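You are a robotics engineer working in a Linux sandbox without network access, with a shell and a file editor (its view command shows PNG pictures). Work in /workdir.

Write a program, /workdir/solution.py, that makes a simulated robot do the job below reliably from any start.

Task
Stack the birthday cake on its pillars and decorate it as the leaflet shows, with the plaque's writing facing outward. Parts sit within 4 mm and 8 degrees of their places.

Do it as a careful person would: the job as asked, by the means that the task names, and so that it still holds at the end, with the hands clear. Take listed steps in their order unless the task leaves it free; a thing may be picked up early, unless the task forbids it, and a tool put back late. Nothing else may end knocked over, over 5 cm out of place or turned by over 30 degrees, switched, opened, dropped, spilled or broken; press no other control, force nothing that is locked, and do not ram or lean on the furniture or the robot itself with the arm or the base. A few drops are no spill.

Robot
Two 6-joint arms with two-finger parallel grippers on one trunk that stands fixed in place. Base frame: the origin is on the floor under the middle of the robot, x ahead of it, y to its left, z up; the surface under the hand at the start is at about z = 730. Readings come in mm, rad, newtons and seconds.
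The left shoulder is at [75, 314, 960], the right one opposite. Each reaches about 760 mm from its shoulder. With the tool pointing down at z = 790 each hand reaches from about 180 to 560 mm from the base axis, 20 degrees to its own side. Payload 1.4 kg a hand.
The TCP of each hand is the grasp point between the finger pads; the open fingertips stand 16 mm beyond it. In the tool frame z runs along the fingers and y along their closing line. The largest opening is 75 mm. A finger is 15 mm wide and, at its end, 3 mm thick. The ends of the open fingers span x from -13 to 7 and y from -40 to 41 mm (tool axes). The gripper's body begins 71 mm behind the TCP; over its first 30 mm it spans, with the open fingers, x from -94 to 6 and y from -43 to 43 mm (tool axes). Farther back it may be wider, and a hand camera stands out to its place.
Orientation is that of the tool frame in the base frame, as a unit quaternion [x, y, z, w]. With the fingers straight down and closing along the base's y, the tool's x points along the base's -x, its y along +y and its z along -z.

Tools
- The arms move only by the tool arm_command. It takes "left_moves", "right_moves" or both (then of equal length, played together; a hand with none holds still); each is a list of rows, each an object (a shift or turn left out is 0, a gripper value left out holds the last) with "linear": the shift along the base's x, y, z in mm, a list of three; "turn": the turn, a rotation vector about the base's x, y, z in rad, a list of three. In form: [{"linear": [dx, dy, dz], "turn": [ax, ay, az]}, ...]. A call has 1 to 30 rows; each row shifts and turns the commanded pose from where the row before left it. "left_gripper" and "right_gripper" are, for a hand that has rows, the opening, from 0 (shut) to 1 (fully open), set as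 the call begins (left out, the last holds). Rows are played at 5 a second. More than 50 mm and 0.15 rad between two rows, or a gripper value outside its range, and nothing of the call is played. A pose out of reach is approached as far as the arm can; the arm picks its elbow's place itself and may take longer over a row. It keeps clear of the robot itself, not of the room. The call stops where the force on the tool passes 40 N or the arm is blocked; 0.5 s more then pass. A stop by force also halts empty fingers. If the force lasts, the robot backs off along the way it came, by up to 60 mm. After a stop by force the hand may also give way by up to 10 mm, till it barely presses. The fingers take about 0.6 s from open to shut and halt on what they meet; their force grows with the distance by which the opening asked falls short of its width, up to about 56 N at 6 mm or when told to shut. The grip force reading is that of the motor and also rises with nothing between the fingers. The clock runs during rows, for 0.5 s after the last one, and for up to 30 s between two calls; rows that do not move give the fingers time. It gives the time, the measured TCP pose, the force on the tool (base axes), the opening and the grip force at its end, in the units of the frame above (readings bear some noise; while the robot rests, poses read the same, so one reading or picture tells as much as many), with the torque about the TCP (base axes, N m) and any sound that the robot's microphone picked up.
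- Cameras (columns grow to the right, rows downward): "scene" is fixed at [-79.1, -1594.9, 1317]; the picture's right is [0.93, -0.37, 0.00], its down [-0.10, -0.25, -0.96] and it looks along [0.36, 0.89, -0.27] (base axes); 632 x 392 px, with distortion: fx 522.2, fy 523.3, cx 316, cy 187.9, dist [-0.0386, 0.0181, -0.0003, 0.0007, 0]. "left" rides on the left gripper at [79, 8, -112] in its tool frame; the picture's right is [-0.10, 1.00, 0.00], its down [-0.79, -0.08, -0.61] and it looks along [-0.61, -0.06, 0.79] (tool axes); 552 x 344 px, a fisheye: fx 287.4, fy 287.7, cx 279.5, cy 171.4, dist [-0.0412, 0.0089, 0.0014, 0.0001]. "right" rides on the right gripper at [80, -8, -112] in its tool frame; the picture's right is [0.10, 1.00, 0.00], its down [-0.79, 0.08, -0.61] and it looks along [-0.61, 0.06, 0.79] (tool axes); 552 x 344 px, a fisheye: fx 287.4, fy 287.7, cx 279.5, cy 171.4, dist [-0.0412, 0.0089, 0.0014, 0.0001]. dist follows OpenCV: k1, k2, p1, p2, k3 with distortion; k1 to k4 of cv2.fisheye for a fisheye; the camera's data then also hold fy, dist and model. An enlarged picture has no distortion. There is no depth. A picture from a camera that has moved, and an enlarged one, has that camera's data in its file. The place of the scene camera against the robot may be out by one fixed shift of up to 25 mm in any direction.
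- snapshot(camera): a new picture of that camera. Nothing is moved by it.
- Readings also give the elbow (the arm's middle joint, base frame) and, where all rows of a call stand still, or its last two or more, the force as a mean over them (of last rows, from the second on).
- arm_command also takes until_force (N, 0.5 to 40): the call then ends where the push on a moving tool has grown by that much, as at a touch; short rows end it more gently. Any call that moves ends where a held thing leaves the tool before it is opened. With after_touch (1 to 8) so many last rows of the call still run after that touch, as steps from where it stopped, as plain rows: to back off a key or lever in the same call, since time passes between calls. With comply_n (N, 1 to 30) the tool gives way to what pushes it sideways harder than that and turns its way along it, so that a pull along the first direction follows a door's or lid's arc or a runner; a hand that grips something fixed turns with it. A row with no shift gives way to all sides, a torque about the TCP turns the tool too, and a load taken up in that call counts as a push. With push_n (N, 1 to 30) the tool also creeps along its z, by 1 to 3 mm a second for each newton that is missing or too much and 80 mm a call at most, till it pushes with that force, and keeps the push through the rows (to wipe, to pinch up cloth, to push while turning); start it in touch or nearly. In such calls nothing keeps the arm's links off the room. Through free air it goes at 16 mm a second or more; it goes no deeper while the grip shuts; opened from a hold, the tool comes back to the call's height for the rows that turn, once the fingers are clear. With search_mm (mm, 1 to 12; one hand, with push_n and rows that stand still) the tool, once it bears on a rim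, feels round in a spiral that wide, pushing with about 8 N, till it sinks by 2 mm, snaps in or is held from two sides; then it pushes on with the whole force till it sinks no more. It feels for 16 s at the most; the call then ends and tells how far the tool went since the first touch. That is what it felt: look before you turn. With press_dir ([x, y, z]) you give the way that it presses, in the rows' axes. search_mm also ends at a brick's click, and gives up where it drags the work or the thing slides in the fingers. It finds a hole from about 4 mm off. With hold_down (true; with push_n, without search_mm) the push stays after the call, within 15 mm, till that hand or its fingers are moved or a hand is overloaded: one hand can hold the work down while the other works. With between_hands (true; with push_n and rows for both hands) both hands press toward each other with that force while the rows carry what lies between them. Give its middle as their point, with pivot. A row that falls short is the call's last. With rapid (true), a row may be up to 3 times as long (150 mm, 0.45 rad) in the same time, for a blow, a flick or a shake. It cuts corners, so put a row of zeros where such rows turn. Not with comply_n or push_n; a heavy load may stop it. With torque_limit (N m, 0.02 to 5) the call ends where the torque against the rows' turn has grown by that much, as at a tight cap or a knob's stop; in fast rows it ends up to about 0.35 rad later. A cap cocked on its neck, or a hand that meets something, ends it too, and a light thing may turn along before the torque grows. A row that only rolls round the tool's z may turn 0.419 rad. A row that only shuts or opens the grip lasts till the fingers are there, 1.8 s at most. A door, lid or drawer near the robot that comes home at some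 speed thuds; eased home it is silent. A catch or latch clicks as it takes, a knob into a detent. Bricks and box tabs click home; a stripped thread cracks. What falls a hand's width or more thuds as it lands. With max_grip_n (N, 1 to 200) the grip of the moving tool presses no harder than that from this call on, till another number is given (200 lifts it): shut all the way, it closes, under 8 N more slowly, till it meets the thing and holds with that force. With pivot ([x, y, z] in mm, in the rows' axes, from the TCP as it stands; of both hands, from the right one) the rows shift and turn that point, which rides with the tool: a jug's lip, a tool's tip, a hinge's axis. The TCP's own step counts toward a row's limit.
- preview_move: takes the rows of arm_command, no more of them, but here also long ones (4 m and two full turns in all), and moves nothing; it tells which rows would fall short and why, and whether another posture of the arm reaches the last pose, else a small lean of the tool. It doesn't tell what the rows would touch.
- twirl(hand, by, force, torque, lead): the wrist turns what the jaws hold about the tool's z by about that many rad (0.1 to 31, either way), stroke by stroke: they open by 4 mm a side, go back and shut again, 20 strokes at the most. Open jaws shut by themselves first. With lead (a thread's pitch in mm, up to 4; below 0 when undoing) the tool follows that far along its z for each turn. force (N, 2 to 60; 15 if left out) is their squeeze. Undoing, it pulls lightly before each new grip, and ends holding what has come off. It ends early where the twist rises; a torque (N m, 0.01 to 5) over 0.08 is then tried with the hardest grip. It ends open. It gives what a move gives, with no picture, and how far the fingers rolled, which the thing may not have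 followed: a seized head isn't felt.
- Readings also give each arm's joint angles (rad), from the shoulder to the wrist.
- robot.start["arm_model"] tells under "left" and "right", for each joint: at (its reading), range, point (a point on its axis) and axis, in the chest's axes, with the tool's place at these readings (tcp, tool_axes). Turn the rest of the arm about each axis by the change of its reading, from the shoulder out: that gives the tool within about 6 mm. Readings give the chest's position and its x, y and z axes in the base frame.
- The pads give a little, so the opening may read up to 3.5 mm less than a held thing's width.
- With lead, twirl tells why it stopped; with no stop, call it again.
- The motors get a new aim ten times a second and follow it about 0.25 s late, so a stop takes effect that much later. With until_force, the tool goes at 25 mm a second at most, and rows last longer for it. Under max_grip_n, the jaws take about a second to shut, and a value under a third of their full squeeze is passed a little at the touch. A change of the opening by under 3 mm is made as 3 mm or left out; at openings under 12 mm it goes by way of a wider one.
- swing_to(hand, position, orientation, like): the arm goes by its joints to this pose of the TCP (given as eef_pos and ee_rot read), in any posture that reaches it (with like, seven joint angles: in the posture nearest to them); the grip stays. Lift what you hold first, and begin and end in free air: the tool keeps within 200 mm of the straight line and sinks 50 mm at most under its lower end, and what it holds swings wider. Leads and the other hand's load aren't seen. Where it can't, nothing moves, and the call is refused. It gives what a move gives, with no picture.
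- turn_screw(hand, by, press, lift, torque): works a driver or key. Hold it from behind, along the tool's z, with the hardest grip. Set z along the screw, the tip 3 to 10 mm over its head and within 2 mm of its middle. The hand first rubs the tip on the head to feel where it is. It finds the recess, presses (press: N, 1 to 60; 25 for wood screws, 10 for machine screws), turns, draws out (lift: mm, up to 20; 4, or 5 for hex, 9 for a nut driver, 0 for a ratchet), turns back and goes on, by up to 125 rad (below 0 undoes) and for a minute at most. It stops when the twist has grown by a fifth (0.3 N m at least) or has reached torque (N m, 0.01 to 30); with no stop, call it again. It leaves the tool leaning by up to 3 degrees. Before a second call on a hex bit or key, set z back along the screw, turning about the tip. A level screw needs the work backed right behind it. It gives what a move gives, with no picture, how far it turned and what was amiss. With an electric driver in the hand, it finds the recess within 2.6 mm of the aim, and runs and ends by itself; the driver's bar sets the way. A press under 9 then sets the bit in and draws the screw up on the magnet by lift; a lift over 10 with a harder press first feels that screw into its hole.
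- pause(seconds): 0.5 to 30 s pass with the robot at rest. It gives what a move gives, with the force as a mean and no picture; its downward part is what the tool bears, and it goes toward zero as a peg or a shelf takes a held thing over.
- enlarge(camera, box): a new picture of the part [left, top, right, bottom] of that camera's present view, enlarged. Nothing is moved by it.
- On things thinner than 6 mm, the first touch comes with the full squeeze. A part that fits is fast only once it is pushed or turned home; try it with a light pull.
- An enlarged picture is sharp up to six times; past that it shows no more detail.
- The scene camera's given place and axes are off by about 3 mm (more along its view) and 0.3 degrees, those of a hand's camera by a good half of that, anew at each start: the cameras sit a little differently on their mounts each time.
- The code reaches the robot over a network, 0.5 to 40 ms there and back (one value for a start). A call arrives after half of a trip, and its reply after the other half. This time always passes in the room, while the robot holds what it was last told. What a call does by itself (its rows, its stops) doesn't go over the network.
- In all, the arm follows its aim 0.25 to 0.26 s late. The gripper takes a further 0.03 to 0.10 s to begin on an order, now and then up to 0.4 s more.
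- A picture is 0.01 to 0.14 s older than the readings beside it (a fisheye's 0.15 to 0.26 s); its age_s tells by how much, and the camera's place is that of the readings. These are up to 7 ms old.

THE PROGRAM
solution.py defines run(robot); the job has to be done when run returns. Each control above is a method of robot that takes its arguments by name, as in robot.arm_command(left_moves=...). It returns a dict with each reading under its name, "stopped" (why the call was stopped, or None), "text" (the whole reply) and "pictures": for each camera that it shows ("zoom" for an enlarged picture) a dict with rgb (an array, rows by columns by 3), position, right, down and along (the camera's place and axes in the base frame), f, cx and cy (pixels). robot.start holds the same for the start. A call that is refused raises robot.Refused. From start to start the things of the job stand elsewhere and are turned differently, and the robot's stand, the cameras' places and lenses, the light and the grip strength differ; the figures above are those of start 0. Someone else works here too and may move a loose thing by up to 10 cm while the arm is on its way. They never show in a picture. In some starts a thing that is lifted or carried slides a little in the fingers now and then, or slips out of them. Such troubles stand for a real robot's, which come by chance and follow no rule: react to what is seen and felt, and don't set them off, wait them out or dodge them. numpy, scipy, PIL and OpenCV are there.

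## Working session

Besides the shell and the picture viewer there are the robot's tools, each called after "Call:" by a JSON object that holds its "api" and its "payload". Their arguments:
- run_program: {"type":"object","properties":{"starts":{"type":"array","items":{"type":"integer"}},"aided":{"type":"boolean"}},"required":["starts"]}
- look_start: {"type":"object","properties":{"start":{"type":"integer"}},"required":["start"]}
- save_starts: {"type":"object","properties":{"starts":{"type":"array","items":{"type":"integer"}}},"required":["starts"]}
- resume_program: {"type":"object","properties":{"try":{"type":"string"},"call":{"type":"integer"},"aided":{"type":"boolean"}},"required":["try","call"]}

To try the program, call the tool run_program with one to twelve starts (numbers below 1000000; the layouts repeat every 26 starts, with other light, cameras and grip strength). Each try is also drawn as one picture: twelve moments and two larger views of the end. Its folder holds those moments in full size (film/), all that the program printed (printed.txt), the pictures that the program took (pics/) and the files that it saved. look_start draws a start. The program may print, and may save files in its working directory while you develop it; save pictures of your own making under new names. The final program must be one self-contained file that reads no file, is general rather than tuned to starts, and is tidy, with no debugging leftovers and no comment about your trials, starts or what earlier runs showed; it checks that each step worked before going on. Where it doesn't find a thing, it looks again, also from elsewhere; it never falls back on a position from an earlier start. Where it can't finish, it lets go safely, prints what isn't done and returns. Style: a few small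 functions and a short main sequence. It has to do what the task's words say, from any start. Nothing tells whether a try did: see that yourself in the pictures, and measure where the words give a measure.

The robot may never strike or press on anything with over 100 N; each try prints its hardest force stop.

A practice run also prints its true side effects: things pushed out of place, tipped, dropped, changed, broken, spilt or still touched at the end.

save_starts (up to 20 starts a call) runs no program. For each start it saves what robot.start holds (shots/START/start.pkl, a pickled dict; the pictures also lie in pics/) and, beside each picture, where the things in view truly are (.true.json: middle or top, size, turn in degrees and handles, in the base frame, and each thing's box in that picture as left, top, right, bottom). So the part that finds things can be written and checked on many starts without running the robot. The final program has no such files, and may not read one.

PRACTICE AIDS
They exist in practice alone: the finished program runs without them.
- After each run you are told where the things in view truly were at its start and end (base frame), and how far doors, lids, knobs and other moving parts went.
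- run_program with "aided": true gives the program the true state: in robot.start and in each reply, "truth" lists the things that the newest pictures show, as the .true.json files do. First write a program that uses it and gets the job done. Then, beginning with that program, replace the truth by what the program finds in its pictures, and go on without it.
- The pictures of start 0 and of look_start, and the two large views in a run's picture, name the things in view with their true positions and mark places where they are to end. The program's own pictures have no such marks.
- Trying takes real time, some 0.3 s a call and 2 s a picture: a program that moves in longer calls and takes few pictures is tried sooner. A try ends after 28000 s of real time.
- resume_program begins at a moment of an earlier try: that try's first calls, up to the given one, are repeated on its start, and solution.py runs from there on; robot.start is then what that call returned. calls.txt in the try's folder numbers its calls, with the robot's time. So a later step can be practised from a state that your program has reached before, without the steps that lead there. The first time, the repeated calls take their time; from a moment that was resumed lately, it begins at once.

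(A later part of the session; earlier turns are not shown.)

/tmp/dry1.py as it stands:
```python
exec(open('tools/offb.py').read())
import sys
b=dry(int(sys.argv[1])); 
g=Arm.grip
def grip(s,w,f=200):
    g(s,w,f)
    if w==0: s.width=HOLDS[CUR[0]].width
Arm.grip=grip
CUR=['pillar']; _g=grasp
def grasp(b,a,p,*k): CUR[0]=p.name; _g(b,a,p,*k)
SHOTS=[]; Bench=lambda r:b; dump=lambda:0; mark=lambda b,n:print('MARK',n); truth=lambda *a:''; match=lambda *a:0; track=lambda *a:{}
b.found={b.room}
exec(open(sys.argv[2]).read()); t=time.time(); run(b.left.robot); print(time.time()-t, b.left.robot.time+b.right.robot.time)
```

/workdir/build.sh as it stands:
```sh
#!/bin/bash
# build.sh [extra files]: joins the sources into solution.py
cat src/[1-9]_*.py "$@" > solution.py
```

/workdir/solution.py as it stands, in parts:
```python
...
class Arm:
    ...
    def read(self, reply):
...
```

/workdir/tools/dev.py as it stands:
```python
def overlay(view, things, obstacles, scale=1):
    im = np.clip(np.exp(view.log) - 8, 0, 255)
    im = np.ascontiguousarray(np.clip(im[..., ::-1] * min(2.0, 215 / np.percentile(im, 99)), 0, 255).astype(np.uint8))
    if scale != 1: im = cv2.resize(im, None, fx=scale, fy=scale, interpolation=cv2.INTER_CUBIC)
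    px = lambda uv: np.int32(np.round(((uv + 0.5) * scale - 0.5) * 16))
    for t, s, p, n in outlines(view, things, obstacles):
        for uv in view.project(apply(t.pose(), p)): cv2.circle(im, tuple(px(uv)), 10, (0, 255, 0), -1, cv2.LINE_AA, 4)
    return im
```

```bash
cd /workdir; cp -r src /tmp/src_backup3; cp /tmp/run8.py tools/run8.py; cp /tmp/dry1.py tools/dry1.py; ./build.sh tools/dev.py tools/log.py /tmp/run8.py; python3 -c "import ast;ast.parse(open('solution.py').read())"
```

```text
(no output)
```

Call:
{"api": "run_program", "payload": {"starts": [55,60,65,70,76,57,63,72], "aided": true}}

```text
start 55: the program ran to its end; ended at 1731 s after 877 calls; force stops 0; side effects: none; picture: runs/043_start55/film.png
truly, at the start (base frame, mm): large cake tier middle [610.0, -39.0, 775.0], turned -87.0 degrees; small cake tier middle [564.0, -293.0, 807.0], turned -94.0 degrees; pink sugar rose middle [510.0, 382.0, 760.0], turned -91.0 degrees; yellow sugar rose middle [509.0, 330.0, 760.0], turned -91.0 degrees; pink sugar rose middle [507.0, 278.0, 760.0], turned -91.0 degrees; yellow sugar rose middle [506.0, 226.0, 760.0], turned -91.0 degrees; yellow sugar rose middle [505.0, 174.0, 760.0], turned -91.0 degrees; pink sugar rose middle [561.0, 380.0, 760.0], turned -91.0 degrees; yellow sugar rose middle [559.0, 328.0, 760.0], turned -91.0 degrees; pink sugar rose middle [558.0, 276.0, 760.0], turned -91.0 degrees; gold crown middle [557.0, 224.0, 765.0], turned -91.0 degrees; blue candle middle [556.0, 172.0, 782.0], turned -91.0 degrees; blue candle middle [612.0, 379.0, 782.0], turned -91.0 degrees; blue candle middle [610.0, 327.0, 782.0], turned -91.0 degrees; blue candle middle [609.0, 275.0, 782.0], turned -91.0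 degrees; blue candle middle [608.0, 223.0, 782.0], turned -91.0 degrees
truly, at the end (base frame, mm): large cake tier middle [312.0, -63.0, 775.0], turned -93.0 degrees; small cake tier middle [311.0, -62.0, 904.0], turned -93.0 degrees; pink sugar rose middle [363.0, 16.0, 818.0], turned -147.0 degrees; yellow sugar rose middle [399.0, -99.0, 818.0], turned -163.0 degrees; pink sugar rose middle [356.0, -146.0, 818.0], turned -147.0 degrees; yellow sugar rose middle [402.0, -35.0, 818.0], turned 158.0 degrees; yellow sugar rose middle [292.0, -154.0, 818.0], turned -126.0 degrees; pink sugar rose middle [243.0, 0.0, 818.0], turned -180.0 degrees; yellow sugar rose middle [300.0, 30.0, 818.0], turned -164.0 degrees; pink sugar rose middle [238.0, -120.0, 818.0], turned 142.0 degrees; gold crown middle [312.0, -62.0, 944.0], turned -138.0 degrees; blue candle middle [331.0, -99.0, 961.0], turned -101.0 degrees; blue candle middle [270.0, -60.0, 961.0], turned -175.0 degrees; blue candle middle [289.0, -98.0, 961.0], turned 173.0 degrees; blue candle middle [354.0, -64.0, 961.0], turned -142.0 degrees; blue candle middle [334.0, -27.0, 961.0], turned -132.0 degrees
.  -12.9 -24.8]
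[158][159][160]  grasp err [ 0.1 -0.2  1.2] width 6.4
[161][162]   hover [ 2.8 -3.1] 10.2 0.66 0.54 -> [-0.   0.4] 9.1
[163]   hover [2.3 2.1] 9.7 0.73 0.55 -> [0.2 0.3] 9.6
[164]   hover [ 0.1 -0.8] 9.2 0.73 0.53 -> [-0.1 -0.3] 9.1
   in [ 0.2 -0.7 -3.2][ -0.8  -0.9 -14.6]   down [-0.5 -0.9 -0.2]   pushed [ 0.1  0.2 -5.2] [-0.4  0.4 -3.5]
[165]  left 0.75 [ 0.  -0.2  1.5] [0.9 0.2 0. ]
  choose candle [ 11.3  30.   -0.8 -49.9]
[166][167][168]  grasp err [0.3 0.3 1.3] width 6.8
[169][170]   hover [-1.2  1.5] 8.0 0.84 0.5 -> [ 0.3 -0.3] 7.5
   in [ 0.7  0.  -6.1][ -0.  -0. -14.]   down [ 1.1  1.  -0.2]   pushed [-0.9  1.  -6.4] [-0.  -0.  -4.5]
[171]  left 0.68 [0.1 0.1 1. ] [-0.1  0.2  0. ]
  choose candle [ 10.9  30.    4.7 -88.9]
[172][173][174]  grasp err [-0.1  0.1 -0.1] width 6.4
[175][176]   hover [0.5 0.4] 14.2 0.77 0.62 -> [ 0.1 -0.2] 8.5
[177]   hover [0.6 0.4] 8.0 0.75 0.54 -> [-0.3 -0.3] 8.1
   in [ 0.4  0.5 -3.9][ -0.3   1.  -13.1]   down [-1.2 -0.1 -0.5]   pushed [-1.8  1.1 -6.8] [ 0.2 -0.  -4.7]
[178]  left 0.75 [ 0.1 -0.   1.7] [0.1 0.2 0. ]
  choose candle [ 10.5  30.   -6.3 -48.7]
[179][180][181]  grasp err [-1.2 -0.1 -1.1] width 6.8
[182][183]   hover [3.7 0.6] 11.9 0.5 0.63 -> [0.8 0. ] 8.9
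[184]   hover [0.8 0.1] 9.3 0.53 0.57 -> [ 0.8 -0.1] 9.5
   in [ 0.9  0.1 -2.9][ -0.1  -0.1 -10.1]   down [ 0.4  0.6 -1.5]   pushed [-0.7  0.7 -1.8] [-0.2  0.2 -4.2]
[185]  left 0.66 [ 0.1 -0.1  1.7] [ 0.6  0.3 -0. ]
  choose candle [ 10.6  30.   10.3 -73.7]
[186][187][188]  grasp err [ 0.8 -0.   1. ] width 6.4
[189][190]   hover [1.4 1. ] 13.6 0.61 0.58 -> [-0.4 -0.9] 1.2
[191]   hover [-0.8 -1.1] 1.8 0.63 0.63 -> [ 0.2 -0.3] 3.2
   in [-0.7 -0.7 -2.5][  0.5  -0.3 -12.1]   down [-0.2 -0.5 -1.8]   pushed [-0.3  1.1 -2. ] [-0.2  0.4 -4. ]
[192]  left 0.66 [0.1 0.2 1.6] [-0.   0.3 -0.1]
  choose candle [ 11.5  30.  -11.7 -38.4]
[193][194][195]  grasp err [ 0.1 -0.6  1.2] width 6.8
[196][197]   hover [ 1.  -0.5] 8.5 0.71 0.75 -> [ 0.2 -0.4] 8.1
   in [-0.1 -1.5 -4.4][  0.6  -0.5 -12. ]   down [-0.2 -1.4  0.8]   pushed [-0.6  0.4 -6.7] [-0.2  0.3 -3.5]
[198]  left 0.74 [ 0.1 -0.1  1.8] [0.5 0.3 0. ]
MARK s_top 1686.5
[199][200][201][202]   shove 15 [ 16.6 -51.5   0. ] [ 0.4 -1.9 -0.1] True [ 547.6 -195.2] -6
[203]   shove 15 [ 17.5 -54.9   0. ] [-0.  -1.5  0. ] True [ 566.6 -253.8] -6
[204]   shove 15 [  9.4 -27.    0. ] [ 0.6 -2.1 -1.8] True [ 577.5 -283.9] -6
MARK s_stand 1730.7


















































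ALL DONE

start 60: the program ran to its end; ended at 1126 s after 562 calls; force stops 0; side effects: cake high is still touched; picture: runs/043_start60/film.png
truly, at the start (base frame, mm): large cake tier middle [590.0, -30.0, 775.0], turned -86.0 degrees; small cake tier middle [526.0, -300.0, 807.0], turned -88.0 degrees; pink sugar rose middle [482.0, 399.0, 760.0], turned -103.0 degrees; yellow sugar rose middle [471.0, 349.0, 760.0], turned -103.0 degrees; pink sugar rose middle [459.0, 298.0, 760.0], turned -103.0 degrees; yellow sugar rose middle [447.0, 247.0, 760.0], turned -103.0 degrees; yellow sugar rose middle [436.0, 197.0, 760.0], turned -103.0 degrees; pink sugar rose middle [532.0, 388.0, 760.0], turned -103.0 degrees; yellow sugar rose middle [520.0, 337.0, 760.0], turned -103.0 degrees; pink sugar rose middle [509.0, 287.0, 760.0], turned -103.0 degrees; gold crown middle [497.0, 236.0, 765.0], turned -103.0 degrees; blue candle middle [485.0, 185.0, 782.0], turned -103.0 degrees; blue candle middle [582.0, 376.0, 782.0], turned -103.0 degrees; blue candle middle [570.0, 326.0, 782.0], turned -103.0 degrees; blue candle middle [558.0, 275.0, 782.0], turned -103.0 degrees; blue candle middle [547.0, 224.0, 782.0], turned -103.0 degrees
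truly, at the end (base frame, mm): large cake tier middle [323.0, -67.0, 775.0], turned -92.0 degrees; small cake tier middle [527.0, -147.0, 819.0], turned -96.0 degrees; pink sugar rose middle [374.0, 12.0, 818.0], turned -157.0 degrees; yellow sugar rose middle [304.0, -158.0, 818.0], turned -169.0 degrees; pink sugar rose middle [368.0, -150.0, 818.0], turned -160.0 degrees; yellow sugar rose middle [413.0, -38.0, 818.0], turned 162.0 degrees; yellow sugar rose middle [410.0, -103.0, 818.0], turned -151.0 degrees; pink sugar rose middle [254.0, -4.0, 818.0], turned 177.0 degrees; yellow sugar rose middle [311.0, 27.0, 818.0], turned -170.0 degrees; pink sugar rose middle [250.0, -125.0, 818.0], turned 148.0 degrees; gold crown middle [497.0, 236.0, 765.0], turned -103.0 degrees; blue candle middle [486.0, 185.0, 782.0], turned -103.0 degrees; blue candle middle [582.0, 376.0, 782.0], turned -103.0 degrees; blue candle middle [570.0, 326.0, 782.0], turned -103.0 degrees; blue candle middle [558.0, 275.0, 782.0], turned -103.0 degrees; blue candle middle [547.0, 224.0, 782.0], turned -103.0 degrees
4 [-0.   0.  -1.5] [-0.4 -1.2  0. ]
[109][110][111]   shove 15 [-1.7 53.2 -0. ] [ 0.1  4.9 -0.7] True [ 522.2 -243.7] 1
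[112]   shove 15 [-0.3 61.   0. ] [ 0.5  3.5 -2.6] True [ 521.6 -182.4] -1
[113]   shove 15 [ 1.5 38.4  0. ] [ 0.5  4.5 -2.5] True [ 523.3 -143.5] -3
  TRUE [('large', [323.0, -67.0, 775.0], -2.0), ('small', [527.0, -148.0, 807.0], -4.0)]
MARK s_arrange 1043.0
[114][115]   slot right 22 [-3.  -0.1 -7.7] 0.73 -> [-2.   0.6 -2.5]
[116]   slot right 10 [-3.1  1.3 -3.4] 0.71 -> [-1.1  0.1 -1.9]
[117]   slot right 2 [-2.4 -0.2 -1.3] 0.68 -> [-1.3 -0.2 -1.6]
[118][119]   slot left 22 [1.9 0.5 0.4] 0.75 -> [0.9 0.4 1.1]
[120]   slot left 10 [-1.8  0.6  1.1] 0.75 -> [ 0.2 -0.1  0.3]
[121]   slot left 2 [-0.6  0.6  2.1] 0.75 -> [0.8 0.2 1.1]
  bear [[-5.2, 5.2, -0.4], [3.5, -5.1, 11.0]] gap 160.7 load [[-0.3, 0.8, 1.3], [-0.1, -1.0, -0.3]]
[122]0.68 [123]0.79 [ 521.4 -145.5  845.5] [ 1.3  0.3 -5.1] [[22.9, -76.3, -62.0], [-22.1, 76.2, -49.5]]
  bear [[-2.7, 0.7, -1.4], [-0.2, -7.8, 10.9]] gap 152.2 load [[0.1, 2.3, 2.3], [0.4, -0.4, 1.5]]
[124]0.67 [125]0.67 [ 520.7 -141.1  851.3] [ 1.9  0.3 -3.2] [[22.2, -80.1, -59.7], [-20.7, 62.9, -38.1]]
  bear [[-4.9, 2.4, -2.0], [1.5, -2.8, 6.2]] gap 146.0 load [[0.3, 1.9, 2.8], [0.7, -2.3, 0.6]]
[126]0.45 [127]0.3 [ 512.5 -141.8  863.8] [ 0.4 -0.8 -5. ] [[29.2, -77.6, -57.3], [-11.1, 57.0, -25.1]]
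Traceback (most recent call last):
  File "solution.py", line 1398, in run
    step(bench); mark(bench,step.__name__)
    ~~~~^^^^^^^
  File "solution.py", line 1383, in s_stack
    stack(bench); tr(bench)
    ~~~~~^^^^^^^
  File "solution.py", line 1253, in stack
    bear(bench, slots, raised(start, height), step)
    ~~~~^^^^^^^^^^^^^^^^^^^^^^^^^^^^^^^^^^^^^^^^^^^
  File "solution.py", line 1226, in bear
    drive({slot.arm: slot.plan(aim, turn, steps, share) for slot, aim in zip(slots, aims)})
                     ~~~~~~~~~^^^^^^^^^^^^^^^^^^^^^^^^^
  File "solution.py", line 1216, in plan
    return self.arm.strained(poses, self.point, share[0] * self.weight * UP - share[1] * self.SQUEEZE * turned(turn) @ self.outward)
           ~~~~~~~~~~~~~~~~~^^^^^^^^^^^^^^^^^^^^^^^^^^^^^^^^^^^^^^^^^^^^^^^^^^^^^^^^^^^^^^^^^^^^^^^^^^^^^^^^^^^^^^^^^^^^^^^^^^^^^^^^
  File "solution.py", line 384, in strained
    raise Trouble(f"the {self.side} arm cannot reach")
<run_path>.Trouble: the left arm cannot reach
MARK end 1126.4


















































FAILED in s_stack Trouble('the left arm cannot reach')

start 65: the program ran to its end; ended at 1314 s after 656 calls; force stops 0; side effects: cake pillar3 is still touched; picture: runs/043_start65/film.png
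truly, at the start (base frame, mm): large cake tier middle [642.0, 8.0, 775.0], turned -90.0 degrees; small cake tier middle [554.0, -243.0, 807.0], turned -87.0 degrees; pink sugar rose middle [473.0, 435.0, 760.0], turned -113.0 degrees; yellow sugar rose middle [453.0, 387.0, 760.0], turned -113.0 degrees; pink sugar rose middle [433.0, 339.0, 760.0], turned -113.0 degrees; yellow sugar rose middle [413.0, 291.0, 760.0], turned -113.0 degrees; yellow sugar rose middle [393.0, 243.0, 760.0], turned -113.0 degrees; pink sugar rose middle [520.0, 415.0, 760.0], turned -113.0 degrees; yellow sugar rose middle [500.0, 367.0, 760.0], turned -113.0 degrees; pink sugar rose middle [480.0, 319.0, 760.0], turned -113.0 degrees; gold crown middle [460.0, 271.0, 765.0], turned -113.0 degrees; blue candle middle [439.0, 224.0, 782.0], turned -113.0 degrees; blue candle middle [567.0, 395.0, 782.0], turned -113.0 degrees; blue candle middle [547.0, 347.0, 782.0], turned -113.0 degrees; blue candle middle [527.0, 300.0, 782.0], turned -113.0 degrees; blue candle middle [507.0, 252.0, 782.0], turned -113.0 degrees
truly, at the end (base frame, mm): large cake tier middle [317.0, -66.0, 770.0], turned -88.0 degrees; small cake tier middle [533.0, -251.0, 791.0], turned -86.0 degrees; pink sugar rose middle [247.0, -129.0, 809.0], turned 105.0 degrees; yellow sugar rose middle [304.0, -159.0, 809.0], turned -172.0 degrees; pink sugar rose middle [367.0, -146.0, 809.0], turned -173.0 degrees; yellow sugar rose middle [405.0, -32.0, 809.0], turned 135.0 degrees; yellow sugar rose middle [407.0, -96.0, 809.0], turned -165.0 degrees; pink sugar rose middle [244.0, -8.0, 809.0], turned 180.0 degrees; yellow sugar rose middle [298.0, 25.0, 809.0], turned 162.0 degrees; pink sugar rose middle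 [362.0, 16.0, 809.0], turned -171.0 degrees; gold crown middle [460.0, 272.0, 765.0], turned -113.0 degrees; blue candle middle [440.0, 224.0, 782.0], turned -113.0 degrees; blue candle middle [567.0, 395.0, 782.0], turned -113.0 degrees; blue candle middle [547.0, 348.0, 782.0], turned -113.0 degrees; blue candle middle [527.0, 300.0, 782.0], turned -113.0 degrees; blue candle middle [507.0, 252.0, 782.0], turned -113.0 degrees
2.9, 32.1, -83.3]]
   studs [[-1.3, -9.1, 33.1], [3.3, -2.1, 29.2], [-1.7, 1.2, 6.1]]
  bear [[1.5, -0.8, 2.4], [3.8, 0.5, 8.3]] gap 24.2 load [[0.2, 4.8, -0.1], [-0.1, -5.3, -1.5]]
[164]0.29 [165]0.3 [301.1 -79.4 961.9] [ 15.2 -13.4  -0.3] [[-10.5, 10.0, -75.5], [-13.6, 33.3, -84.0]]
   studs [[-0.5, -7.1, 36.4], [2.8, -2.2, 30.5], [0.8, 0.8, 7.9]]
  bear [[4.3, -0.9, 7.4], [6.6, -0.4, 12.9]] gap 23.8 load [[-0.4, 5.6, -1.6], [-0.4, -6.1, -2.5]]
[166]0.33 [167]0.32 [303.3 -77.9 946.6] [ 14.3 -14.8   0.7] [[-11.0, 11.7, -73.1], [-14.6, 33.4, -83.7]]
   studs [[3.0, -6.1, 22.5], [5.9, -2.1, 14.0], [5.4, 0.5, -7.1]]
  bear [[1.5, -2.2, 5.5], [3.7, 0.9, 11.3]] gap 25.2 load [[0.3, 5.8, 0.1], [0.2, -6.6, -2.0]]
[168]0.33 [169]0.28 [299.5 -77.9 964.8] [ 17.7 -13.3   2. ] [[-10.5, 8.1, -74.4], [-12.4, 29.7, -84.3]]
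   studs [[-2.5, -0.4, 40.4], [-1.3, 1.4, 35.8], [0.6, 5.3, 10.2]]
  bear [[-1.2, -3.0, 2.3], [1.8, -0.6, 8.6]] gap 24.1 load [[0.7, 5.1, 1.0], [-0.3, -4.7, -2.5]]
[170]0.3 [171]0.26 [295.5 -81.9 962.3] [ 16.5 -15.9  -1. ] [[-11.6, 7.4, -76.3], [-13.3, 30.0, -84.9]]
   studs [[-3.8, -9.2, 40.0], [0.6, -3.0, 32.2], [-1.8, 0.5, 7.7]]
  bear [[-1.8, -2.2, -0.7], [1.9, -0.3, 6.3]] gap 24.4 load [[0.3, 4.4, 0.4], [-0.1, -4.4, -1.3]]
[172]0.29 [173]0.27 [291.1 -80.1 959.1] [ 16.7 -17.2  -2.8] [[-10.5, 5.4, -77.3], [-13.5, 28.3, -85.4]]
   studs [[-6.6, -9.1, 38.3], [-0.4, -0.6, 29.4], [-5.0, 3.3, 4.4]]
  bear [[1.2, -0.6, 1.5], [3.4, 1.1, 8.5]] gap 24.5 load [[-0.2, 3.0, 1.3], [0.1, -5.9, -1.2]]
[174]0.32 [175]0.26 [296.3 -80.6 959.3] [ 18.  -16.1   0.8] [[-10.8, 3.9, -76.8], [-12.8, 26.8, -85.4]]
   studs [[-3.0, -4.3, 38.1], [-0.2, -0.4, 30.5], [0.5, 3.6, 4.4]]
  bear [[-2.4, 0.6, 6.3], [0.4, 1.1, 13.1]] gap 23.4 load [[0.8, 4.7, -1.2], [0.6, -7.6, -3.2]]
[176]0.37 [177]0.29 [295.  -80.7 946.7] [ 16.8 -16.7  -0.2] [[-8.9, 6.9, -75.1], [-14.0, 26.6, -84.3]]
   studs [[-3.5, -6.8, 25.7], [0.3, -1.6, 16.8], [-0.5, 2.0, -7.9]]
Traceback (most recent call last):
  File "solution.py", line 1398, in run
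    step(bench); mark(bench,step.__name__)
    ~~~~^^^^^^^
  File "solution.py", line 1383, in s_stack
    stack(bench); tr(bench)
    ~~~~~^^^^^^^
  File "solution.py", line 1270, in stack
    raise Trouble("the small tier's studs do not find the pillars")
<run_path>.Trouble: the small tier's studs do not find the pillars
MARK end 1314.3


















































FAILED in s_stack Trouble("the small tier's studs do not find the pillars")

start 70: the program ran to its end; ended at 1174 s after 573 calls; force stops 0; side effects: none; picture: runs/043_start70/film.png
truly, at the start (base frame, mm): large cake tier middle [586.0, -26.0, 775.0], turned -87.0 degrees; small cake tier middle [416.0, -292.0, 807.0], turned -94.0 degrees; pink sugar rose middle [398.0, 382.0, 760.0], turned -67.0 degrees; yellow sugar rose middle [418.0, 334.0, 760.0], turned -67.0 degrees; pink sugar rose middle [439.0, 287.0, 760.0], turned -67.0 degrees; yellow sugar rose middle [459.0, 239.0, 760.0], turned -67.0 degrees; yellow sugar rose middle [480.0, 191.0, 760.0], turned -67.0 degrees; pink sugar rose middle [444.0, 402.0, 760.0], turned -67.0 degrees; yellow sugar rose middle [465.0, 354.0, 760.0], turned -67.0 degrees; pink sugar rose middle [485.0, 307.0, 760.0], turned -67.0 degrees; gold crown middle [506.0, 259.0, 765.0], turned -67.0 degrees; blue candle middle [526.0, 211.0, 782.0], turned -67.0 degrees; blue candle middle [491.0, 422.0, 782.0], turned -67.0 degrees; blue candle middle [512.0, 375.0, 782.0], turned -67.0 degrees; blue candle middle [532.0, 327.0, 782.0], turned -67.0 degrees; blue candle middle [553.0, 279.0, 782.0], turned -67.0 degrees
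truly, at the end (base frame, mm): large cake tier middle [312.0, -70.0, 774.0], turned -103.0 degrees; small cake tier middle [416.0, -292.0, 807.0], turned -94.0 degrees; pink sugar rose middle [341.0, -159.0, 816.0], turned -138.0 degrees; yellow sugar rose middle [391.0, -120.0, 816.0], turned -154.0 degrees; pink sugar rose middle [376.0, -2.0, 816.0], turned -107.0 degrees; yellow sugar rose middle [405.0, -58.0, 816.0], turned -56.0 degrees; yellow sugar rose middle [317.0, 23.0, 816.0], turned -139.0 degrees; pink sugar rose middle [229.0, -114.0, 816.0], turned 136.0 degrees; yellow sugar rose middle [277.0, -157.0, 816.0], turned -138.0 degrees; pink sugar rose middle [256.0, 4.0, 816.0], turned -139.0 degrees; gold crown middle [505.0, 260.0, 765.0], turned -67.0 degrees; blue candle middle [526.0, 212.0, 782.0], turned -67.0 degrees; blue candle middle [491.0, 423.0, 782.0], turned -67.0 degrees; blue candle middle [512.0, 375.0, 782.0], turned -67.0 degrees; blue candle middle [532.0, 328.0, 782.0], turned -67.0 degrees; blue candle middle [552.0, 280.0, 782.0], turned -67.0 degrees
-0.5 -0.2  0.7] width 22.0
[107]   drag [ 95. -15.   0.] [ 58.6 -10.1  -0. ] [ 8.3 -1.5 -1.7] [399. -22.  -8.] True [396.5 -20.8] -9
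[108]   drag [40. -5.  0.] [41.5 -3.7  0. ] [ 7.6 -1.6  0.5] [438. -25.  -8.] True [435.7 -26.3] -8
[109]  left 0.33 [-0.1  0.1 -1.3] [-1.3 -0.3 -0. ]
  TRUE [('large', [436.0, -35.0, 775.0], -9.0), ('small', [416.0, -292.0, 807.0], -4.0)]
  choose plaque [  8.2  30.  -10.3  -8.1]
[110][111][112]  grasp err [ 0.7 -0.9  1.2] width 50.5
[113][114]   hover [0.5 1.7] 7.1 0.86 0.53 -> [-1.1  1.1] 5.7
[115]   hover [-1.1  0.9] 5.6 0.81 0.98 -> [0.1 0.1] 5.5
   in [-1.3 -0.2 -3.4][-1.6 -0.4 -9. ]   down [-0.8 -0.7  2.1]   pushed [-1.7 -0.5 -0.3] [ 0.2 -0.1 -5.2]
[116]  left 0.74 [0.  0.1 0.1] [ 0.   1.2 -0.3]
MARK s_plaque 1062.0
  choose pillar [11.8 25.  40.6 40.6]
[117][118][119]  grasp err [-0.1 -0.2  0.1] width 21.8
[120]   drag [-120.  -40.    0.] [-69.2 -27.6  -0. ] [-6.8 -1.7 -0.3] [372. -60. -16.] True [374.4 -58.7] -14
[121]   drag [-50. -20.   0.] [-53.2 -26.3  -0. ] [-6.5 -1.9 -0.9] [324. -88. -19.] True [328.1 -85.3] -16
[122]  left 0.46 [ 0.   0.1 -0.2] [-0.8 -0.8  0. ]
  choose pillar [11.8 25.  38.  38. ]
[123][124][125]  grasp err [-0.2  0.2  1.2] width 23.2
[126]   drag [-15.  35.   0.] [-10.4  27.8   0. ] [-3.1  7.6 -1.3] [319. -61. -11.] True [322.  -61.7] -13
[127]  left 0.54 [-0.1  0.1 -0.5] [ 1.  -1.2 -0. ]
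  choose pillar [11.9 25.  51.  51. ]
[128][129][130]  grasp err [0.5 1.1 1.1] width 22.6
[131]   drag [-20.  -5.   0.] [-20.   -5.4  -0. ] [-6.9 -1.9 -0.4] [306. -67.  -8.] True [310.2 -63.9] -11
[132]  left 0.51 [-0.   0.1 -0.1] [ 0.4 -1.6  0. ]
Traceback (most recent call last):
  File "solution.py", line 1398, in run
    step(bench); mark(bench,step.__name__)
    ~~~~^^^^^^^
  File "solution.py", line 1381, in s_arrange
    shove(bench,bench.tier,bench.cake.pose()[:2,3]+[205,-73],3.5); tr(bench)
    ~~~~~^^^^^^^^^^^^^^^^^^^^^^^^^^^^^^^^^^^^^^^^^^^^^^^^^^^^^^^^
  File "solution.py", line 1162, in shove
    approach(bench, arm, thing, lambda: raised(pose(10, pitch), 30))
    ~~~~~~~~^^^^^^^^^^^^^^^^^^^^^^^^^^^^^^^^^^^^^^^^^^^^^^^^^^^^^^^^
  File "solution.py", line 934, in approach
    travel(bench, arm, pose())
    ~~~~~~^^^^^^^^^^^^^^^^^^^^
  File "solution.py", line 829, in travel
    raise Trouble(f"the {arm.side} arm cannot reach")
<run_path>.Trouble: the right arm cannot reach
MARK end 1174.3


















































FAILED in s_arrange Trouble('the right arm cannot reach')

start 76: the program ran to its end; ended at 1803 s after 907 calls; force stops 0; side effects: none; picture: runs/043_start76/film.png
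truly, at the start (base frame, mm): large cake tier middle [671.0, -29.0, 775.0], turned -91.0 degrees; small cake tier middle [513.0, -284.0, 807.0], turned -95.0 degrees; pink sugar rose middle [407.0, 359.0, 760.0], turned -68.0 degrees; yellow sugar rose middle [426.0, 310.0, 760.0], turned -68.0 degrees; pink sugar rose middle [446.0, 262.0, 760.0], turned -68.0 degrees; yellow sugar rose middle [465.0, 214.0, 760.0], turned -68.0 degrees; yellow sugar rose middle [485.0, 165.0, 760.0], turned -68.0 degrees; pink sugar rose middle [454.0, 378.0, 760.0], turned -68.0 degrees; yellow sugar rose middle [474.0, 329.0, 760.0], turned -68.0 degrees; pink sugar rose middle [493.0, 281.0, 760.0], turned -68.0 degrees; gold crown middle [513.0, 233.0, 765.0], turned -68.0 degrees; blue candle middle [532.0, 184.0, 782.0], turned -68.0 degrees; blue candle middle [502.0, 396.0, 782.0], turned -68.0 degrees; blue candle middle [521.0, 348.0, 782.0], turned -68.0 degrees; blue candle middle [541.0, 300.0, 782.0], turned -68.0 degrees; blue candle middle [560.0, 252.0, 782.0], turned -68.0 degrees
truly, at the end (base frame, mm): large cake tier middle [335.0, -75.0, 774.0], turned -93.0 degrees; small cake tier middle [334.0, -75.0, 903.0], turned -93.0 degrees; pink sugar rose middle [378.0, -160.0, 817.0], turned -75.0 degrees; yellow sugar rose middle [421.0, -113.0, 817.0], turned -136.0 degrees; pink sugar rose middle [386.0, 3.0, 817.0], turned -106.0 degrees; yellow sugar rose middle [425.0, -49.0, 817.0], turned -160.0 degrees; yellow sugar rose middle [341.0, -9.0, 833.0], turned -144.0 degrees; pink sugar rose middle [260.0, -133.0, 817.0], turned 139.0 degrees; yellow sugar rose middle [314.0, -168.0, 817.0], turned -135.0 degrees; pink sugar rose middle [266.0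, -12.0, 817.0], turned -140.0 degrees; gold crown middle [335.0, -75.0, 943.0], turned -130.0 degrees; blue candle middle [358.0, -40.0, 960.0], turned -107.0 degrees; blue candle middle [354.0, -113.0, 960.0], turned -101.0 degrees; blue candle middle [377.0, -77.0, 960.0], turned -106.0 degrees; blue candle middle [312.0, -111.0, 960.0], turned -161.0 degrees; blue candle middle [293.0, -73.0, 960.0], turned -94.0 degrees
  0.7][ -0.4  -3.  -12.5]   down [ 2.2 -0.7  2.2]   pushed [-1.3 -3.3 -1.3] [-0.1  0.6 -4.2]
[163]  left 0.7 [ 0.1 -0.   1.8] [ 0.9  0.7 -0. ]
  choose candle [ 11.6  30.    8.2 -35.3]
[164][165][166]  grasp err [0.1 0.4 2.5] width 6.6
[167][168]   hover [ 2.1 -1.9] 9.8 0.71 0.52 -> [-0.5  0.2] 8.2
[169]   hover [-0.   0.5] 8.3 0.81 0.55 -> [0.1 0.4] 8.4
   in [ 2.  -0.2  0.9][ -0.3  -0.5 -11.9]   down [2.1 1.6 1.2]   pushed [-1.3 -0.7 -4.6] [ 0.3  0.  -4.9]
[170]  left 0.67 [ 0.  -0.1  1.2] [0.2 0.2 0. ]
  choose candle [ 10.8  30.    1.8 -89.2]
[171][172][173]  grasp err [ 0.3 -0.4  2.5] width 6.2
[174][175]   hover [ 1.9 -3.1] 15.4 0.67 0.6 -> [ 0.2 -0.3] 8.5
[176]   hover [1.3 0.1] 8.8 0.8 0.59 -> [-0.2  0.5] 8.5
   in [-0.7  0.5 -7. ][  0.4   1.3 -12.9]   down [-0.2  0.7  1.9]   pushed [-1.8  0.8 -1.4] [-0.1  0.9 -3.2]
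[177]  left 0.68 [ 0.  -0.1  1.6] [ 0.3  0.3 -0.1]
  choose candle [ 11.   30.  -12.7 -49.3]
[178][179][180]  grasp err [ 0.3 -0.6  2.6] width 6.6
[181][182]   hover [ 3.1 -1. ] 14.1 0.43 0.51 -> [0.3 0.2] 8.5
[183]   hover [ 0.2 -0.5] 9.8 0.54 0.49 -> [ 1.  -0.5] 10.1
   in [-1.   0.4 -5.7][ -0.3   0.6 -10.2]   down [-0.9  0.2  3.6]   pushed [-0.5  2.5 -7.4] [-0.5  0.4 -2.9]
[184]  left 0.59 [ 0.1 -0.1  2.5] [0.6 0.5 0. ]
  choose candle [ 11.   30.   -3.8 -29. ]
[185][186][187]  grasp err [-0.2 -1.   0.7] width 6.2
[188][189]   hover [ 1.6 -1.3] 14.7 0.74 0.65 -> [-0.2 -0.3] 7.9
[190]   hover [-0.2 -0.3] 8.7 0.74 0.67 -> [0.8 0.2] 9.2
   in [  0.4   0.4 -10.6][  0.    0.  -10.7]   down [1.4 0.8 3.1]   pushed [-1.8  0.   2. ] [ 1.  -0.9 -8. ]
[191]  left 0.75 [0.1 0.1 1.6] [0.1 0.3 0. ]
  choose candle [ 11.6  30.   -9.  -39. ]
[192][193][194]  grasp err [-0.1 -0.8  2.3] width 6.6
[195][196]   hover [ 1.9 -2.2] 15.4 0.56 0.64 -> [ 0.1 -0.2] 10.3
[197]   hover [ 0.4 -0.6] 9.7 0.67 0.7 -> [ 0.4 -0.6] 9.7
   in [-0.1  0.5 -8.7][ 0.5  1.7 -8.8]   down [-1.6 -0.5  2.7]   pushed [-0.9  1.9  1.8] [ 0.7 -0.7 -6.8]
[198]  left 0.71 [-0.1 -0.2  1.3] [ 0.5 -0.3  0.1]
MARK s_top 1750.8
[199][200][201][202]   shove 30 [ -0.4 -43.4   0. ] [ 0.1 -2.9 -4.4] True [ 528.2 -187.9] 0
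[203]   shove 30 [ -3.9 -40.8   0. ] [ 0.  -3.5 -4.2] True [ 525.3 -230.5] 1
[204]   shove 30 [ -5.3 -32.2   0. ] [-0.2 -3.4 -4.5] True [ 520.3 -264.5] 2
[205]   shove 30 [-0.6 -2.4  0. ] [-0.4 -2.7 -3.5] True [ 518.7 -270.5] 2
[206]   shove 30 [1.5 0.7 0. ] [-0.7 -2.2 -3. ] True [ 517.7 -273.3] 3
MARK s_stand 1803.0


















































ALL DONE

start 57: the program ran to its end; ended at 1202 s after 587 calls; force stops 0; side effects: none; picture: runs/043_start57/film.png
truly, at the start (base frame, mm): large cake tier middle [603.0, -34.0, 775.0], turned -95.0 degrees; small cake tier middle [535.0, -290.0, 807.0], turned -90.0 degrees; pink sugar rose middle [473.0, 415.0, 760.0], turned -88.0 degrees; yellow sugar rose middle [475.0, 363.0, 760.0], turned -88.0 degrees; pink sugar rose middle [476.0, 311.0, 760.0], turned -88.0 degrees; yellow sugar rose middle [478.0, 259.0, 760.0], turned -88.0 degrees; yellow sugar rose middle [479.0, 207.0, 760.0], turned -88.0 degrees; pink sugar rose middle [524.0, 417.0, 760.0], turned -88.0 degrees; yellow sugar rose middle [526.0, 365.0, 760.0], turned -88.0 degrees; pink sugar rose middle [527.0, 313.0, 760.0], turned -88.0 degrees; gold crown middle [529.0, 261.0, 765.0], turned -88.0 degrees; blue candle middle [530.0, 209.0, 782.0], turned -88.0 degrees; blue candle middle [575.0, 418.0, 782.0], turned -88.0 degrees; blue candle middle [577.0, 366.0, 782.0], turned -88.0 degrees; blue candle middle [578.0, 314.0, 782.0], turned -88.0 degrees; blue candle middle [580.0, 262.0, 782.0], turned -88.0 degrees
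truly, at the end (base frame, mm): large cake tier middle [327.0, -64.0, 775.0], turned -92.0 degrees; small cake tier middle [532.0, -142.0, 818.0], turned -82.0 degrees; pink sugar rose middle [378.0, 15.0, 818.0], turned -144.0 degrees; yellow sugar rose middle [417.0, -36.0, 818.0], turned -95.0 degrees; pink sugar rose middle [371.0, -148.0, 818.0], turned -146.0 degrees; yellow sugar rose middle [414.0, -100.0, 818.0], turned -144.0 degrees; yellow sugar rose middle [307.0, -156.0, 818.0], turned -133.0 degrees; pink sugar rose middle [258.0, -1.0, 818.0], turned -173.0 degrees; yellow sugar rose middle [315.0, 29.0, 818.0], turned -171.0 degrees; pink sugar rose middle [253.0, -122.0, 818.0], turned 132.0 degrees; gold crown middle [529.0, 261.0, 765.0], turned -88.0 degrees; blue candle middle [530.0, 209.0, 782.0], turned -88.0 degrees; blue candle middle [575.0, 418.0, 782.0], turned -88.0 degrees; blue candle middle [577.0, 366.0, 782.0], turned -88.0 degrees; blue candle middle [578.0, 314.0, 782.0], turned -88.0 degrees; blue candle middle [580.0, 262.0, 782.0], turned -88.0 degrees
36.4], [-0.9, -2.7, 35.5]]
  bear [[-5.6, 5.4, 5.1], [5.6, -5.5, 5.6]] gap 59.8 load [[-0.1, -0.1, -0.3], [-0.5, 0.0, -0.3]]
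[141]0.3 [142]0.36 [310.3 -62.5 953.1] [ 0.7 -6.6 -9.7] [[-16.7, -31.0, -63.6], [-34.3, 26.2, -62.8]]
   studs [[-2.0, -4.1, 17.0], [4.7, 5.3, 9.4], [-6.4, 6.0, 7.6]]
  bear [[-0.6, 5.1, 13.0], [6.1, -6.4, 12.3]] gap 47.0 load [[-0.0, 1.5, -1.3], [-0.4, -0.0, -0.2]]
[143]0.28 [144]0.36 [314.5 -68.9 976.5] [ 2.1 -7.1 -6.6] [[-19.1, -24.5, -59.6], [-32.9, 20.7, -63.7]]
   studs [[3.3, -5.8, 40.9], [7.3, -0.2, 33.7], [1.0, 0.2, 29.9]]
  bear [[-3.9, 5.0, 9.9], [4.7, -6.1, 6.6]] gap 35.5 load [[-0.3, 0.5, -1.2], [-0.2, 0.6, 0.7]]
[145]0.28 [146]0.33 [311.4 -57.6 975.1] [ -6.4  -8.9 -10.3] [[-19.5, -22.7, -60.7], [-30.0, 10.4, -61.2]]
   studs [[0.9, -8.4, 42.3], [8.9, 0.6, 25.9], [-3.8, 2.0, 34.3]]
  bear [[-1.7, 3.8, 5.0], [5.4, -2.0, 2.3]] gap 28.0 load [[-0.6, 0.9, -0.5], [-0.0, -3.1, 0.3]]
[147]0.27 [148]0.26 [312.6 -63.7 971.9] [ -3.3  -8.9 -12.7] [[-19.8, -19.4, -61.4], [-24.8, 5.9, -62.5]]
   studs [[2.2, -13.1, 38.6], [12.2, -0.7, 24.9], [-3.7, 0.8, 28.4]]
  bear [[-2.8, -0.2, 5.1], [3.6, 0.1, 2.6]] gap 26.1 load [[0.7, 5.4, -1.2], [-0.8, -3.1, -0.6]]
[149]0.25 [150]0.26 [310.  -65.9 973. ] [ -3.5  -9.6 -15.5] [[-19.6, -18.8, -64.0], [-22.5, 6.0, -63.9]]
   studs [[-0.3, -18.5, 40.7], [12.8, -3.1, 26.0], [-7.3, -0.7, 29.3]]
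Traceback (most recent call last):
  File "solution.py", line 1398, in run
    step(bench); mark(bench,step.__name__)
    ~~~~^^^^^^^
  File "solution.py", line 1383, in s_stack
    stack(bench); tr(bench)
    ~~~~~^^^^^^^
  File "solution.py", line 1265, in stack
    bear(bench, slots, place(4), 3, learn=False)
    ~~~~^^^^^^^^^^^^^^^^^^^^^^^^^^^^^^^^^^^^^^^^
  File "solution.py", line 1226, in bear
    drive({slot.arm: slot.plan(aim, turn, steps, share) for slot, aim in zip(slots, aims)})
                     ~~~~~~~~~^^^^^^^^^^^^^^^^^^^^^^^^^
  File "solution.py", line 1216, in plan
    return self.arm.strained(poses, self.point, share[0] * self.weight * UP - share[1] * self.SQUEEZE * turned(turn) @ self.outward)
           ~~~~~~~~~~~~~~~~~^^^^^^^^^^^^^^^^^^^^^^^^^^^^^^^^^^^^^^^^^^^^^^^^^^^^^^^^^^^^^^^^^^^^^^^^^^^^^^^^^^^^^^^^^^^^^^^^^^^^^^^^
  File "solution.py", line 384, in strained
    raise Trouble(f"the {self.side} arm cannot reach")
<run_path>.Trouble: the right arm cannot reach
MARK end 1201.8


















































FAILED in s_stack Trouble('the right arm cannot reach')

start 63: the program ran to its end; ended at 1662 s after 843 calls; force stops 0; side effects: none; picture: runs/043_start63/film.png
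truly, at the start (base frame, mm): large cake tier middle [569.0, -39.0, 775.0], turned -91.0 degrees; small cake tier middle [525.0, -292.0, 807.0], turned -88.0 degrees; pink sugar rose middle [477.0, 375.0, 760.0], turned -83.0 degrees; yellow sugar rose middle [483.0, 324.0, 760.0], turned -83.0 degrees; pink sugar rose middle [490.0, 272.0, 760.0], turned -83.0 degrees; yellow sugar rose middle [497.0, 221.0, 760.0], turned -83.0 degrees; yellow sugar rose middle [503.0, 169.0, 760.0], turned -83.0 degrees; pink sugar rose middle [527.0, 382.0, 760.0], turned -83.0 degrees; yellow sugar rose middle [534.0, 330.0, 760.0], turned -83.0 degrees; pink sugar rose middle [541.0, 279.0, 760.0], turned -83.0 degrees; gold crown middle [547.0, 227.0, 765.0], turned -83.0 degrees; blue candle middle [554.0, 176.0, 782.0], turned -83.0 degrees; blue candle middle [578.0, 389.0, 782.0], turned -83.0 degrees; blue candle middle [584.0, 337.0, 782.0], turned -83.0 degrees; blue candle middle [591.0, 285.0, 782.0], turned -83.0 degrees; blue candle middle [598.0, 234.0, 782.0], turned -83.0 degrees
truly, at the end (base frame, mm): large cake tier middle [325.0, -65.0, 775.0], turned -96.0 degrees; small cake tier middle [325.0, -64.0, 904.0], turned -96.0 degrees; pink sugar rose middle [364.0, -150.0, 818.0], turned -149.0 degrees; yellow sugar rose middle [410.0, -106.0, 818.0], turned -141.0 degrees; pink sugar rose middle [380.0, 11.0, 818.0], turned -119.0 degrees; yellow sugar rose middle [416.0, -42.0, 818.0], turned -71.0 degrees; yellow sugar rose middle [300.0, -155.0, 818.0], turned -132.0 degrees; pink sugar rose middle [248.0, -118.0, 818.0], turned 129.0 degrees; yellow sugar rose middle [318.0, 29.0, 818.0], turned -147.0 degrees; pink sugar rose middle [260.0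, 2.0, 818.0], turned -149.0 degrees; gold crown middle [325.0, -64.0, 944.0], turned -132.0 degrees; blue candle middle [342.0, -102.0, 961.0], turned -107.0 degrees; blue candle middle [367.0, -69.0, 961.0], turned -142.0 degrees; blue candle middle [301.0, -98.0, 961.0], turned -176.0 degrees; blue candle middle [350.0, -30.0, 961.0], turned -126.0 degrees; blue candle middle [284.0, -59.0, 961.0], turned -101.0 degrees
5  0.7 -2. ] [-0.4  0.6 -3.3]
[162]  left 0.81 [ 0.1 -0.1  2. ] [ 0.5  0.2 -0.1]
  choose candle [ 11.8  30.    9.8 -50.4]
[163][164][165]  grasp err [0.5 0.2 1.2] width 6.9
[166][167]   hover [-1.3 -1.8] 11.9 0.8 0.54 -> [-0.2 -0.4] 6.7
[168]   hover [1.1 0.4] 7.6 0.78 0.62 -> [ 0.4 -0.6] 7.9
   in [ 0.3 -0.3 -1. ][ -0.8   0.8 -12.9]   down [-0.4 -0.2  0.2]   pushed [-0.7  0.8 -2.6] [-0.6  0.8 -3.1]
[169]  left 0.72 [ 0.1 -0.2  1.9] [ 0.2  0.3 -0. ]
  choose candle [ 10.8  30.    3.8 -89.1]
[170][171][172]  grasp err [-0.4 -0.5  1.2] width 6.8
[173][174]   hover [-1.3  0.3] 12.7 0.78 0.65 -> [-0.6 -1.1] 7.4
[175]   hover [ 0.1 -0.3] 7.2 0.75 0.7 -> [ 0.1 -0.3] 7.2
   in [-0.7 -1.   0.5][  0.2   1.9 -13. ]   down [-0.7  1.   1. ]   pushed [-1.3  2.3 -1.6] [-0.1  0.3 -4.1]
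[176]  left 0.71 [ 0.  -0.2  1.4] [ 0.3  0.4 -0. ]
  choose candle [ 11.1  30.   -1.9 -48.7]
[177][178][179]  grasp err [0.4 0.3 1.2] width 6.8
[180][181]   hover [0.1 1. ] 13.9 0.48 0.6 -> [-0.3  0.5] 9.3
[182]   hover [-1.1  0.8] 10.0 0.57 0.58 -> [-0.5  0.1] 7.6
   in [-1.1  1.2 -2.9][ -1.9   1.8 -12.5]   down [-1.6  2.2  0.6]   pushed [-2.5  2.7 -7.3] [-0.9  0.8 -2.1]
[183]  left 0.72 [ 0.1 -0.1  1.8] [0.3 0.3 0. ]
  choose candle [ 11.   30.   -7.4 -28.4]
[184][185][186]  grasp err [-0.2 -0.2  0.7] width 6.8
[187][188]   hover [-1.1  0.6] 12.3 0.78 0.66 -> [-0.2  0.2] 9.4
[189]   hover [-0.5  0.2] 9.9 0.77 0.69 -> [-0.5  0.2] 9.9
   in [-0.2  1.1 -0.4][ -1.1   0.4 -10.4]   down [ 0.3  1.1 -2.1]   pushed [-1.6  0.8 -0.5] [ 0.2 -0.1 -5.1]
[190]  left 0.75 [0.2 0.3 1.9] [-0.4  0.5  0. ]
  choose candle [ 10.9  30.  -12.6 -53.1]
[191][192][193]  grasp err [0.1 0.5 0. ] width 6.5
[194][195]   hover [-1.1  0. ] 15.3 0.64 0.78 -> [0.4 0.1] 10.1
[196]   hover [0.1 0.2] 10.2 0.7 0.69 -> [-0.1  0.2] 7.3
[197]   hover [0.2 0.3] 8.3 0.71 0.77 -> [-0. -0.] 8.3
   in [-0.   0.3 -0.3][ -1.7   1.  -11.5]   down [-0.7  1.6 -2.7]   pushed [-1.4  0.8 -0.7] [ 0.1 -0.  -4.9]
[198]  left 0.8 [0.1 0.1 1.7] [0.  0.2 0. ]
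MARK s_top 1608.8
[199][200][201][202]   shove 30 [  1.  -44.1   0. ] [ 0.  -3.5 -1.8] True [ 528.6 -182.9] -1
[203]   shove 30 [  0.7 -42.7   0. ] [ 0.6 -3.3 -5. ] True [ 530.5 -224.7] 0
[204]   shove 30 [ -0.3 -38.5   0. ] [ 0.5 -3.9 -5.5] True [ 531.8 -262. ] 1
[205]   shove 30 [ -2.4 -16.5   0. ] [-0.3 -3.7 -3.3] True [ 529.3 -280.5] 1
[206]   shove 30 [ 0.2 -2.6  0. ] [-0.5 -3.  -2.6] True [ 528.8 -286.3] 2
MARK s_stand 1662.3


















































ALL DONE

start 72: the program ran to its end; ended at 1751 s after 869 calls; force stops 0; side effects: none; picture: runs/043_start72/film.png
truly, at the start (base frame, mm): large cake tier middle [636.0, -35.0, 775.0], turned -84.0 degrees; small cake tier middle [535.0, -292.0, 807.0], turned -88.0 degrees; pink sugar rose middle [474.0, 408.0, 760.0], turned -96.0 degrees; yellow sugar rose middle [468.0, 356.0, 760.0], turned -96.0 degrees; pink sugar rose middle [463.0, 305.0, 760.0], turned -96.0 degrees; yellow sugar rose middle [457.0, 253.0, 760.0], turned -96.0 degrees; yellow sugar rose middle [452.0, 201.0, 760.0], turned -96.0 degrees; pink sugar rose middle [524.0, 403.0, 760.0], turned -96.0 degrees; yellow sugar rose middle [519.0, 351.0, 760.0], turned -96.0 degrees; pink sugar rose middle [513.0, 299.0, 760.0], turned -96.0 degrees; gold crown middle [508.0, 248.0, 765.0], turned -96.0 degrees; blue candle middle [502.0, 196.0, 782.0], turned -96.0 degrees; blue candle middle [575.0, 397.0, 782.0], turned -96.0 degrees; blue candle middle [569.0, 346.0, 782.0], turned -96.0 degrees; blue candle middle [564.0, 294.0, 782.0], turned -96.0 degrees; blue candle middle [558.0, 242.0, 782.0], turned -96.0 degrees
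truly, at the end (base frame, mm): large cake tier middle [310.0, -59.0, 775.0], turned -89.0 degrees; small cake tier middle [309.0, -59.0, 904.0], turned -89.0 degrees; yellow sugar rose middle [295.0, -152.0, 818.0], turned -151.0 degrees; pink sugar rose middle [358.0, -140.0, 818.0], turned -153.0 degrees; yellow sugar rose middle [399.0, -91.0, 818.0], turned -152.0 degrees; yellow sugar rose middle [398.0, -26.0, 818.0], turned 163.0 degrees; pink sugar rose middle [238.0, 0.0, 818.0], turned 180.0 degrees; yellow sugar rose middle [293.0, 33.0, 818.0], turned -165.0 degrees; pink sugar rose middle [239.0, -121.0, 818.0], turned 103.0 degrees; gold crown middle [309.0, -58.0, 944.0], turned -146.0 degrees; blue candle middle [331.0, -94.0, 961.0], turned -107.0 degrees; blue candle middle [287.0, -23.0, 961.0], turned -151.0 degrees; blue candle middle [267.0, -59.0, 961.0], turned 180.0 degrees; blue candle middle [289.0, -95.0, 961.0], turned -172.0 degrees; blue candle middle [351.0, -57.0, 961.0], turned -127.0 degrees; blue candle middle [330.0, -21.0, 961.0], turned -117.0 degrees
[0.  0.  0.3] [ 0.1 -0.  -0. ]
  choose candle [ 11.   30.  -11.4 -24.8]
[161][162][163]  grasp err [-0.8 -0.4  0.2] width 6.9
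[164][165]   hover [0.8 0.6] 8.9 0.69 0.59 -> [-0.8 -0.6] 8.3
   in [-1.5  1.2  1.2][ -2.1  -1.4 -14.8]   down [-0.4 -0.3 -0.2]   pushed [-2.7 -1.2 -2.4] [ 0.1  0.5 -4.2]
[166]  left 0.71 [0.1 0.  2. ] [0.6 0.5 0. ]
  choose candle [ 11.5  30.   -4.4 -35. ]
[167][168][169]  grasp err [ 0.3  0.4 -0.3] width 6.9
[170][171]   hover [-2.5 -0.5] 8.9 0.76 0.49 -> [-0.5  0.1] 7.9
   in [-0.9  0.1 -2.1][ -0.8   0.4 -13. ]   down [-0.7  0.2  1. ]   pushed [-1.2 -0.3 -1.6] [-0.3  0.5 -3.9]
[172]  left 0.66 [ 0.1 -0.1  1.5] [ 0.3  0.3 -0. ]
  choose candle [ 11.4  30.    1.8 -74.3]
[173][174][175]  grasp err [ 0.1  0.4 -0.2] width 6.6
[176][177]   hover [-2.9 -0.2] 10.7 0.75 0.63 -> [-0.3 -0.7] 8.5
[178]   hover [0.6 0.7] 7.0 0.76 0.62 -> [-0.4  0. ] 6.7
   in [-0.7  0.2 -1.1][  0.3   0.5 -12.5]   down [ 0.3 -0.1  0.6]   pushed [-1.8  0.7 -3.3] [-0.2  1.  -2.8]
[179]  left 0.72 [ 0.1 -0.   1.3] [ 0.2  0.2 -0. ]
  choose candle [ 10.4  30.  -10.6 -34.4]
[180][181][182]  grasp err [-0.1 -0.3  0.5] width 6.6
[183][184]   hover [0.4 1. ] 14.2 0.6 0.51 -> [-0.1  0.2] 10.0
[185]   hover [ 0.3 -0.3] 10.2 0.6 0.51 -> [ 0.2 -0.2] 9.0
   in [ 0.3 -0.8 -3.9][ 0.4 -1.  -9.5]   down [ 0.6 -0.9  1. ]   pushed [-1.3  0.5 -5.8] [-0.1  0.3 -3.9]
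[186]  left 0.69 [ 0.1 -0.2  2.5] [0.8 0.7 0. ]
  choose candle [ 10.6  30.    7.9 -74.6]
[187][188][189]  grasp err [-0.2  1.   0.4] width 6.6
[190][191]   hover [-3.9 -0.5] 13.0 0.79 0.55 -> [-1.3 -0.4] 6.0
[192]   hover [-0.2  1.1] 5.8 0.66 0.6 -> [-0.5  0.6] 6.5
   in [-1.1  0.7 -1.9][  0.6   0.8 -12.3]   down [0.1 0.4 0.5]   pushed [-1.4  1.  -4.5] [ 0.   0.9 -2.1]
[193]  left 0.71 [ 0.1 -0.1  1.6] [0.3 0.4 0. ]
  choose candle [ 11.5  30.   13.6 -39.5]
[194][195][196]  grasp err [-0.4  0.1 -1.7] width 6.3
[197][198]   hover [0.  0.1] 12.2 0.65 0.68 -> [ 0.4 -0.1] 8.8
[199]   hover [ 0.1 -0.7] 8.4 0.65 0.67 -> [ 0.6 -0.5] 7.8
   in [-0.2 -0.5 -4.7][ 0.1  0.2 -9.5]   down [-0.7 -0.1  2.1]   pushed [-1.5  0.5 -0.9] [ 0.4  0.  -5.3]
[200]  left 0.7 [ 0.1 -0.1  2.4] [0.4 0.5 0. ]
MARK s_top 1705.8
[201][202][203][204]   shove 25 [  9.3 -45.    0. ] [ 0.4 -3.1 -1.9] True [ 527.9 -178.3] 3
[205]   shove 25 [  7.9 -44.    0. ] [ 0.5 -3.5 -1.4] True [ 536.9 -226.5] 4
[206]   shove 25 [  7.  -41.7   0. ] [ 0.2 -3.5 -0.9] True [ 544.4 -272. ] 5
MARK s_stand 1751.0


















































ALL DONE
```

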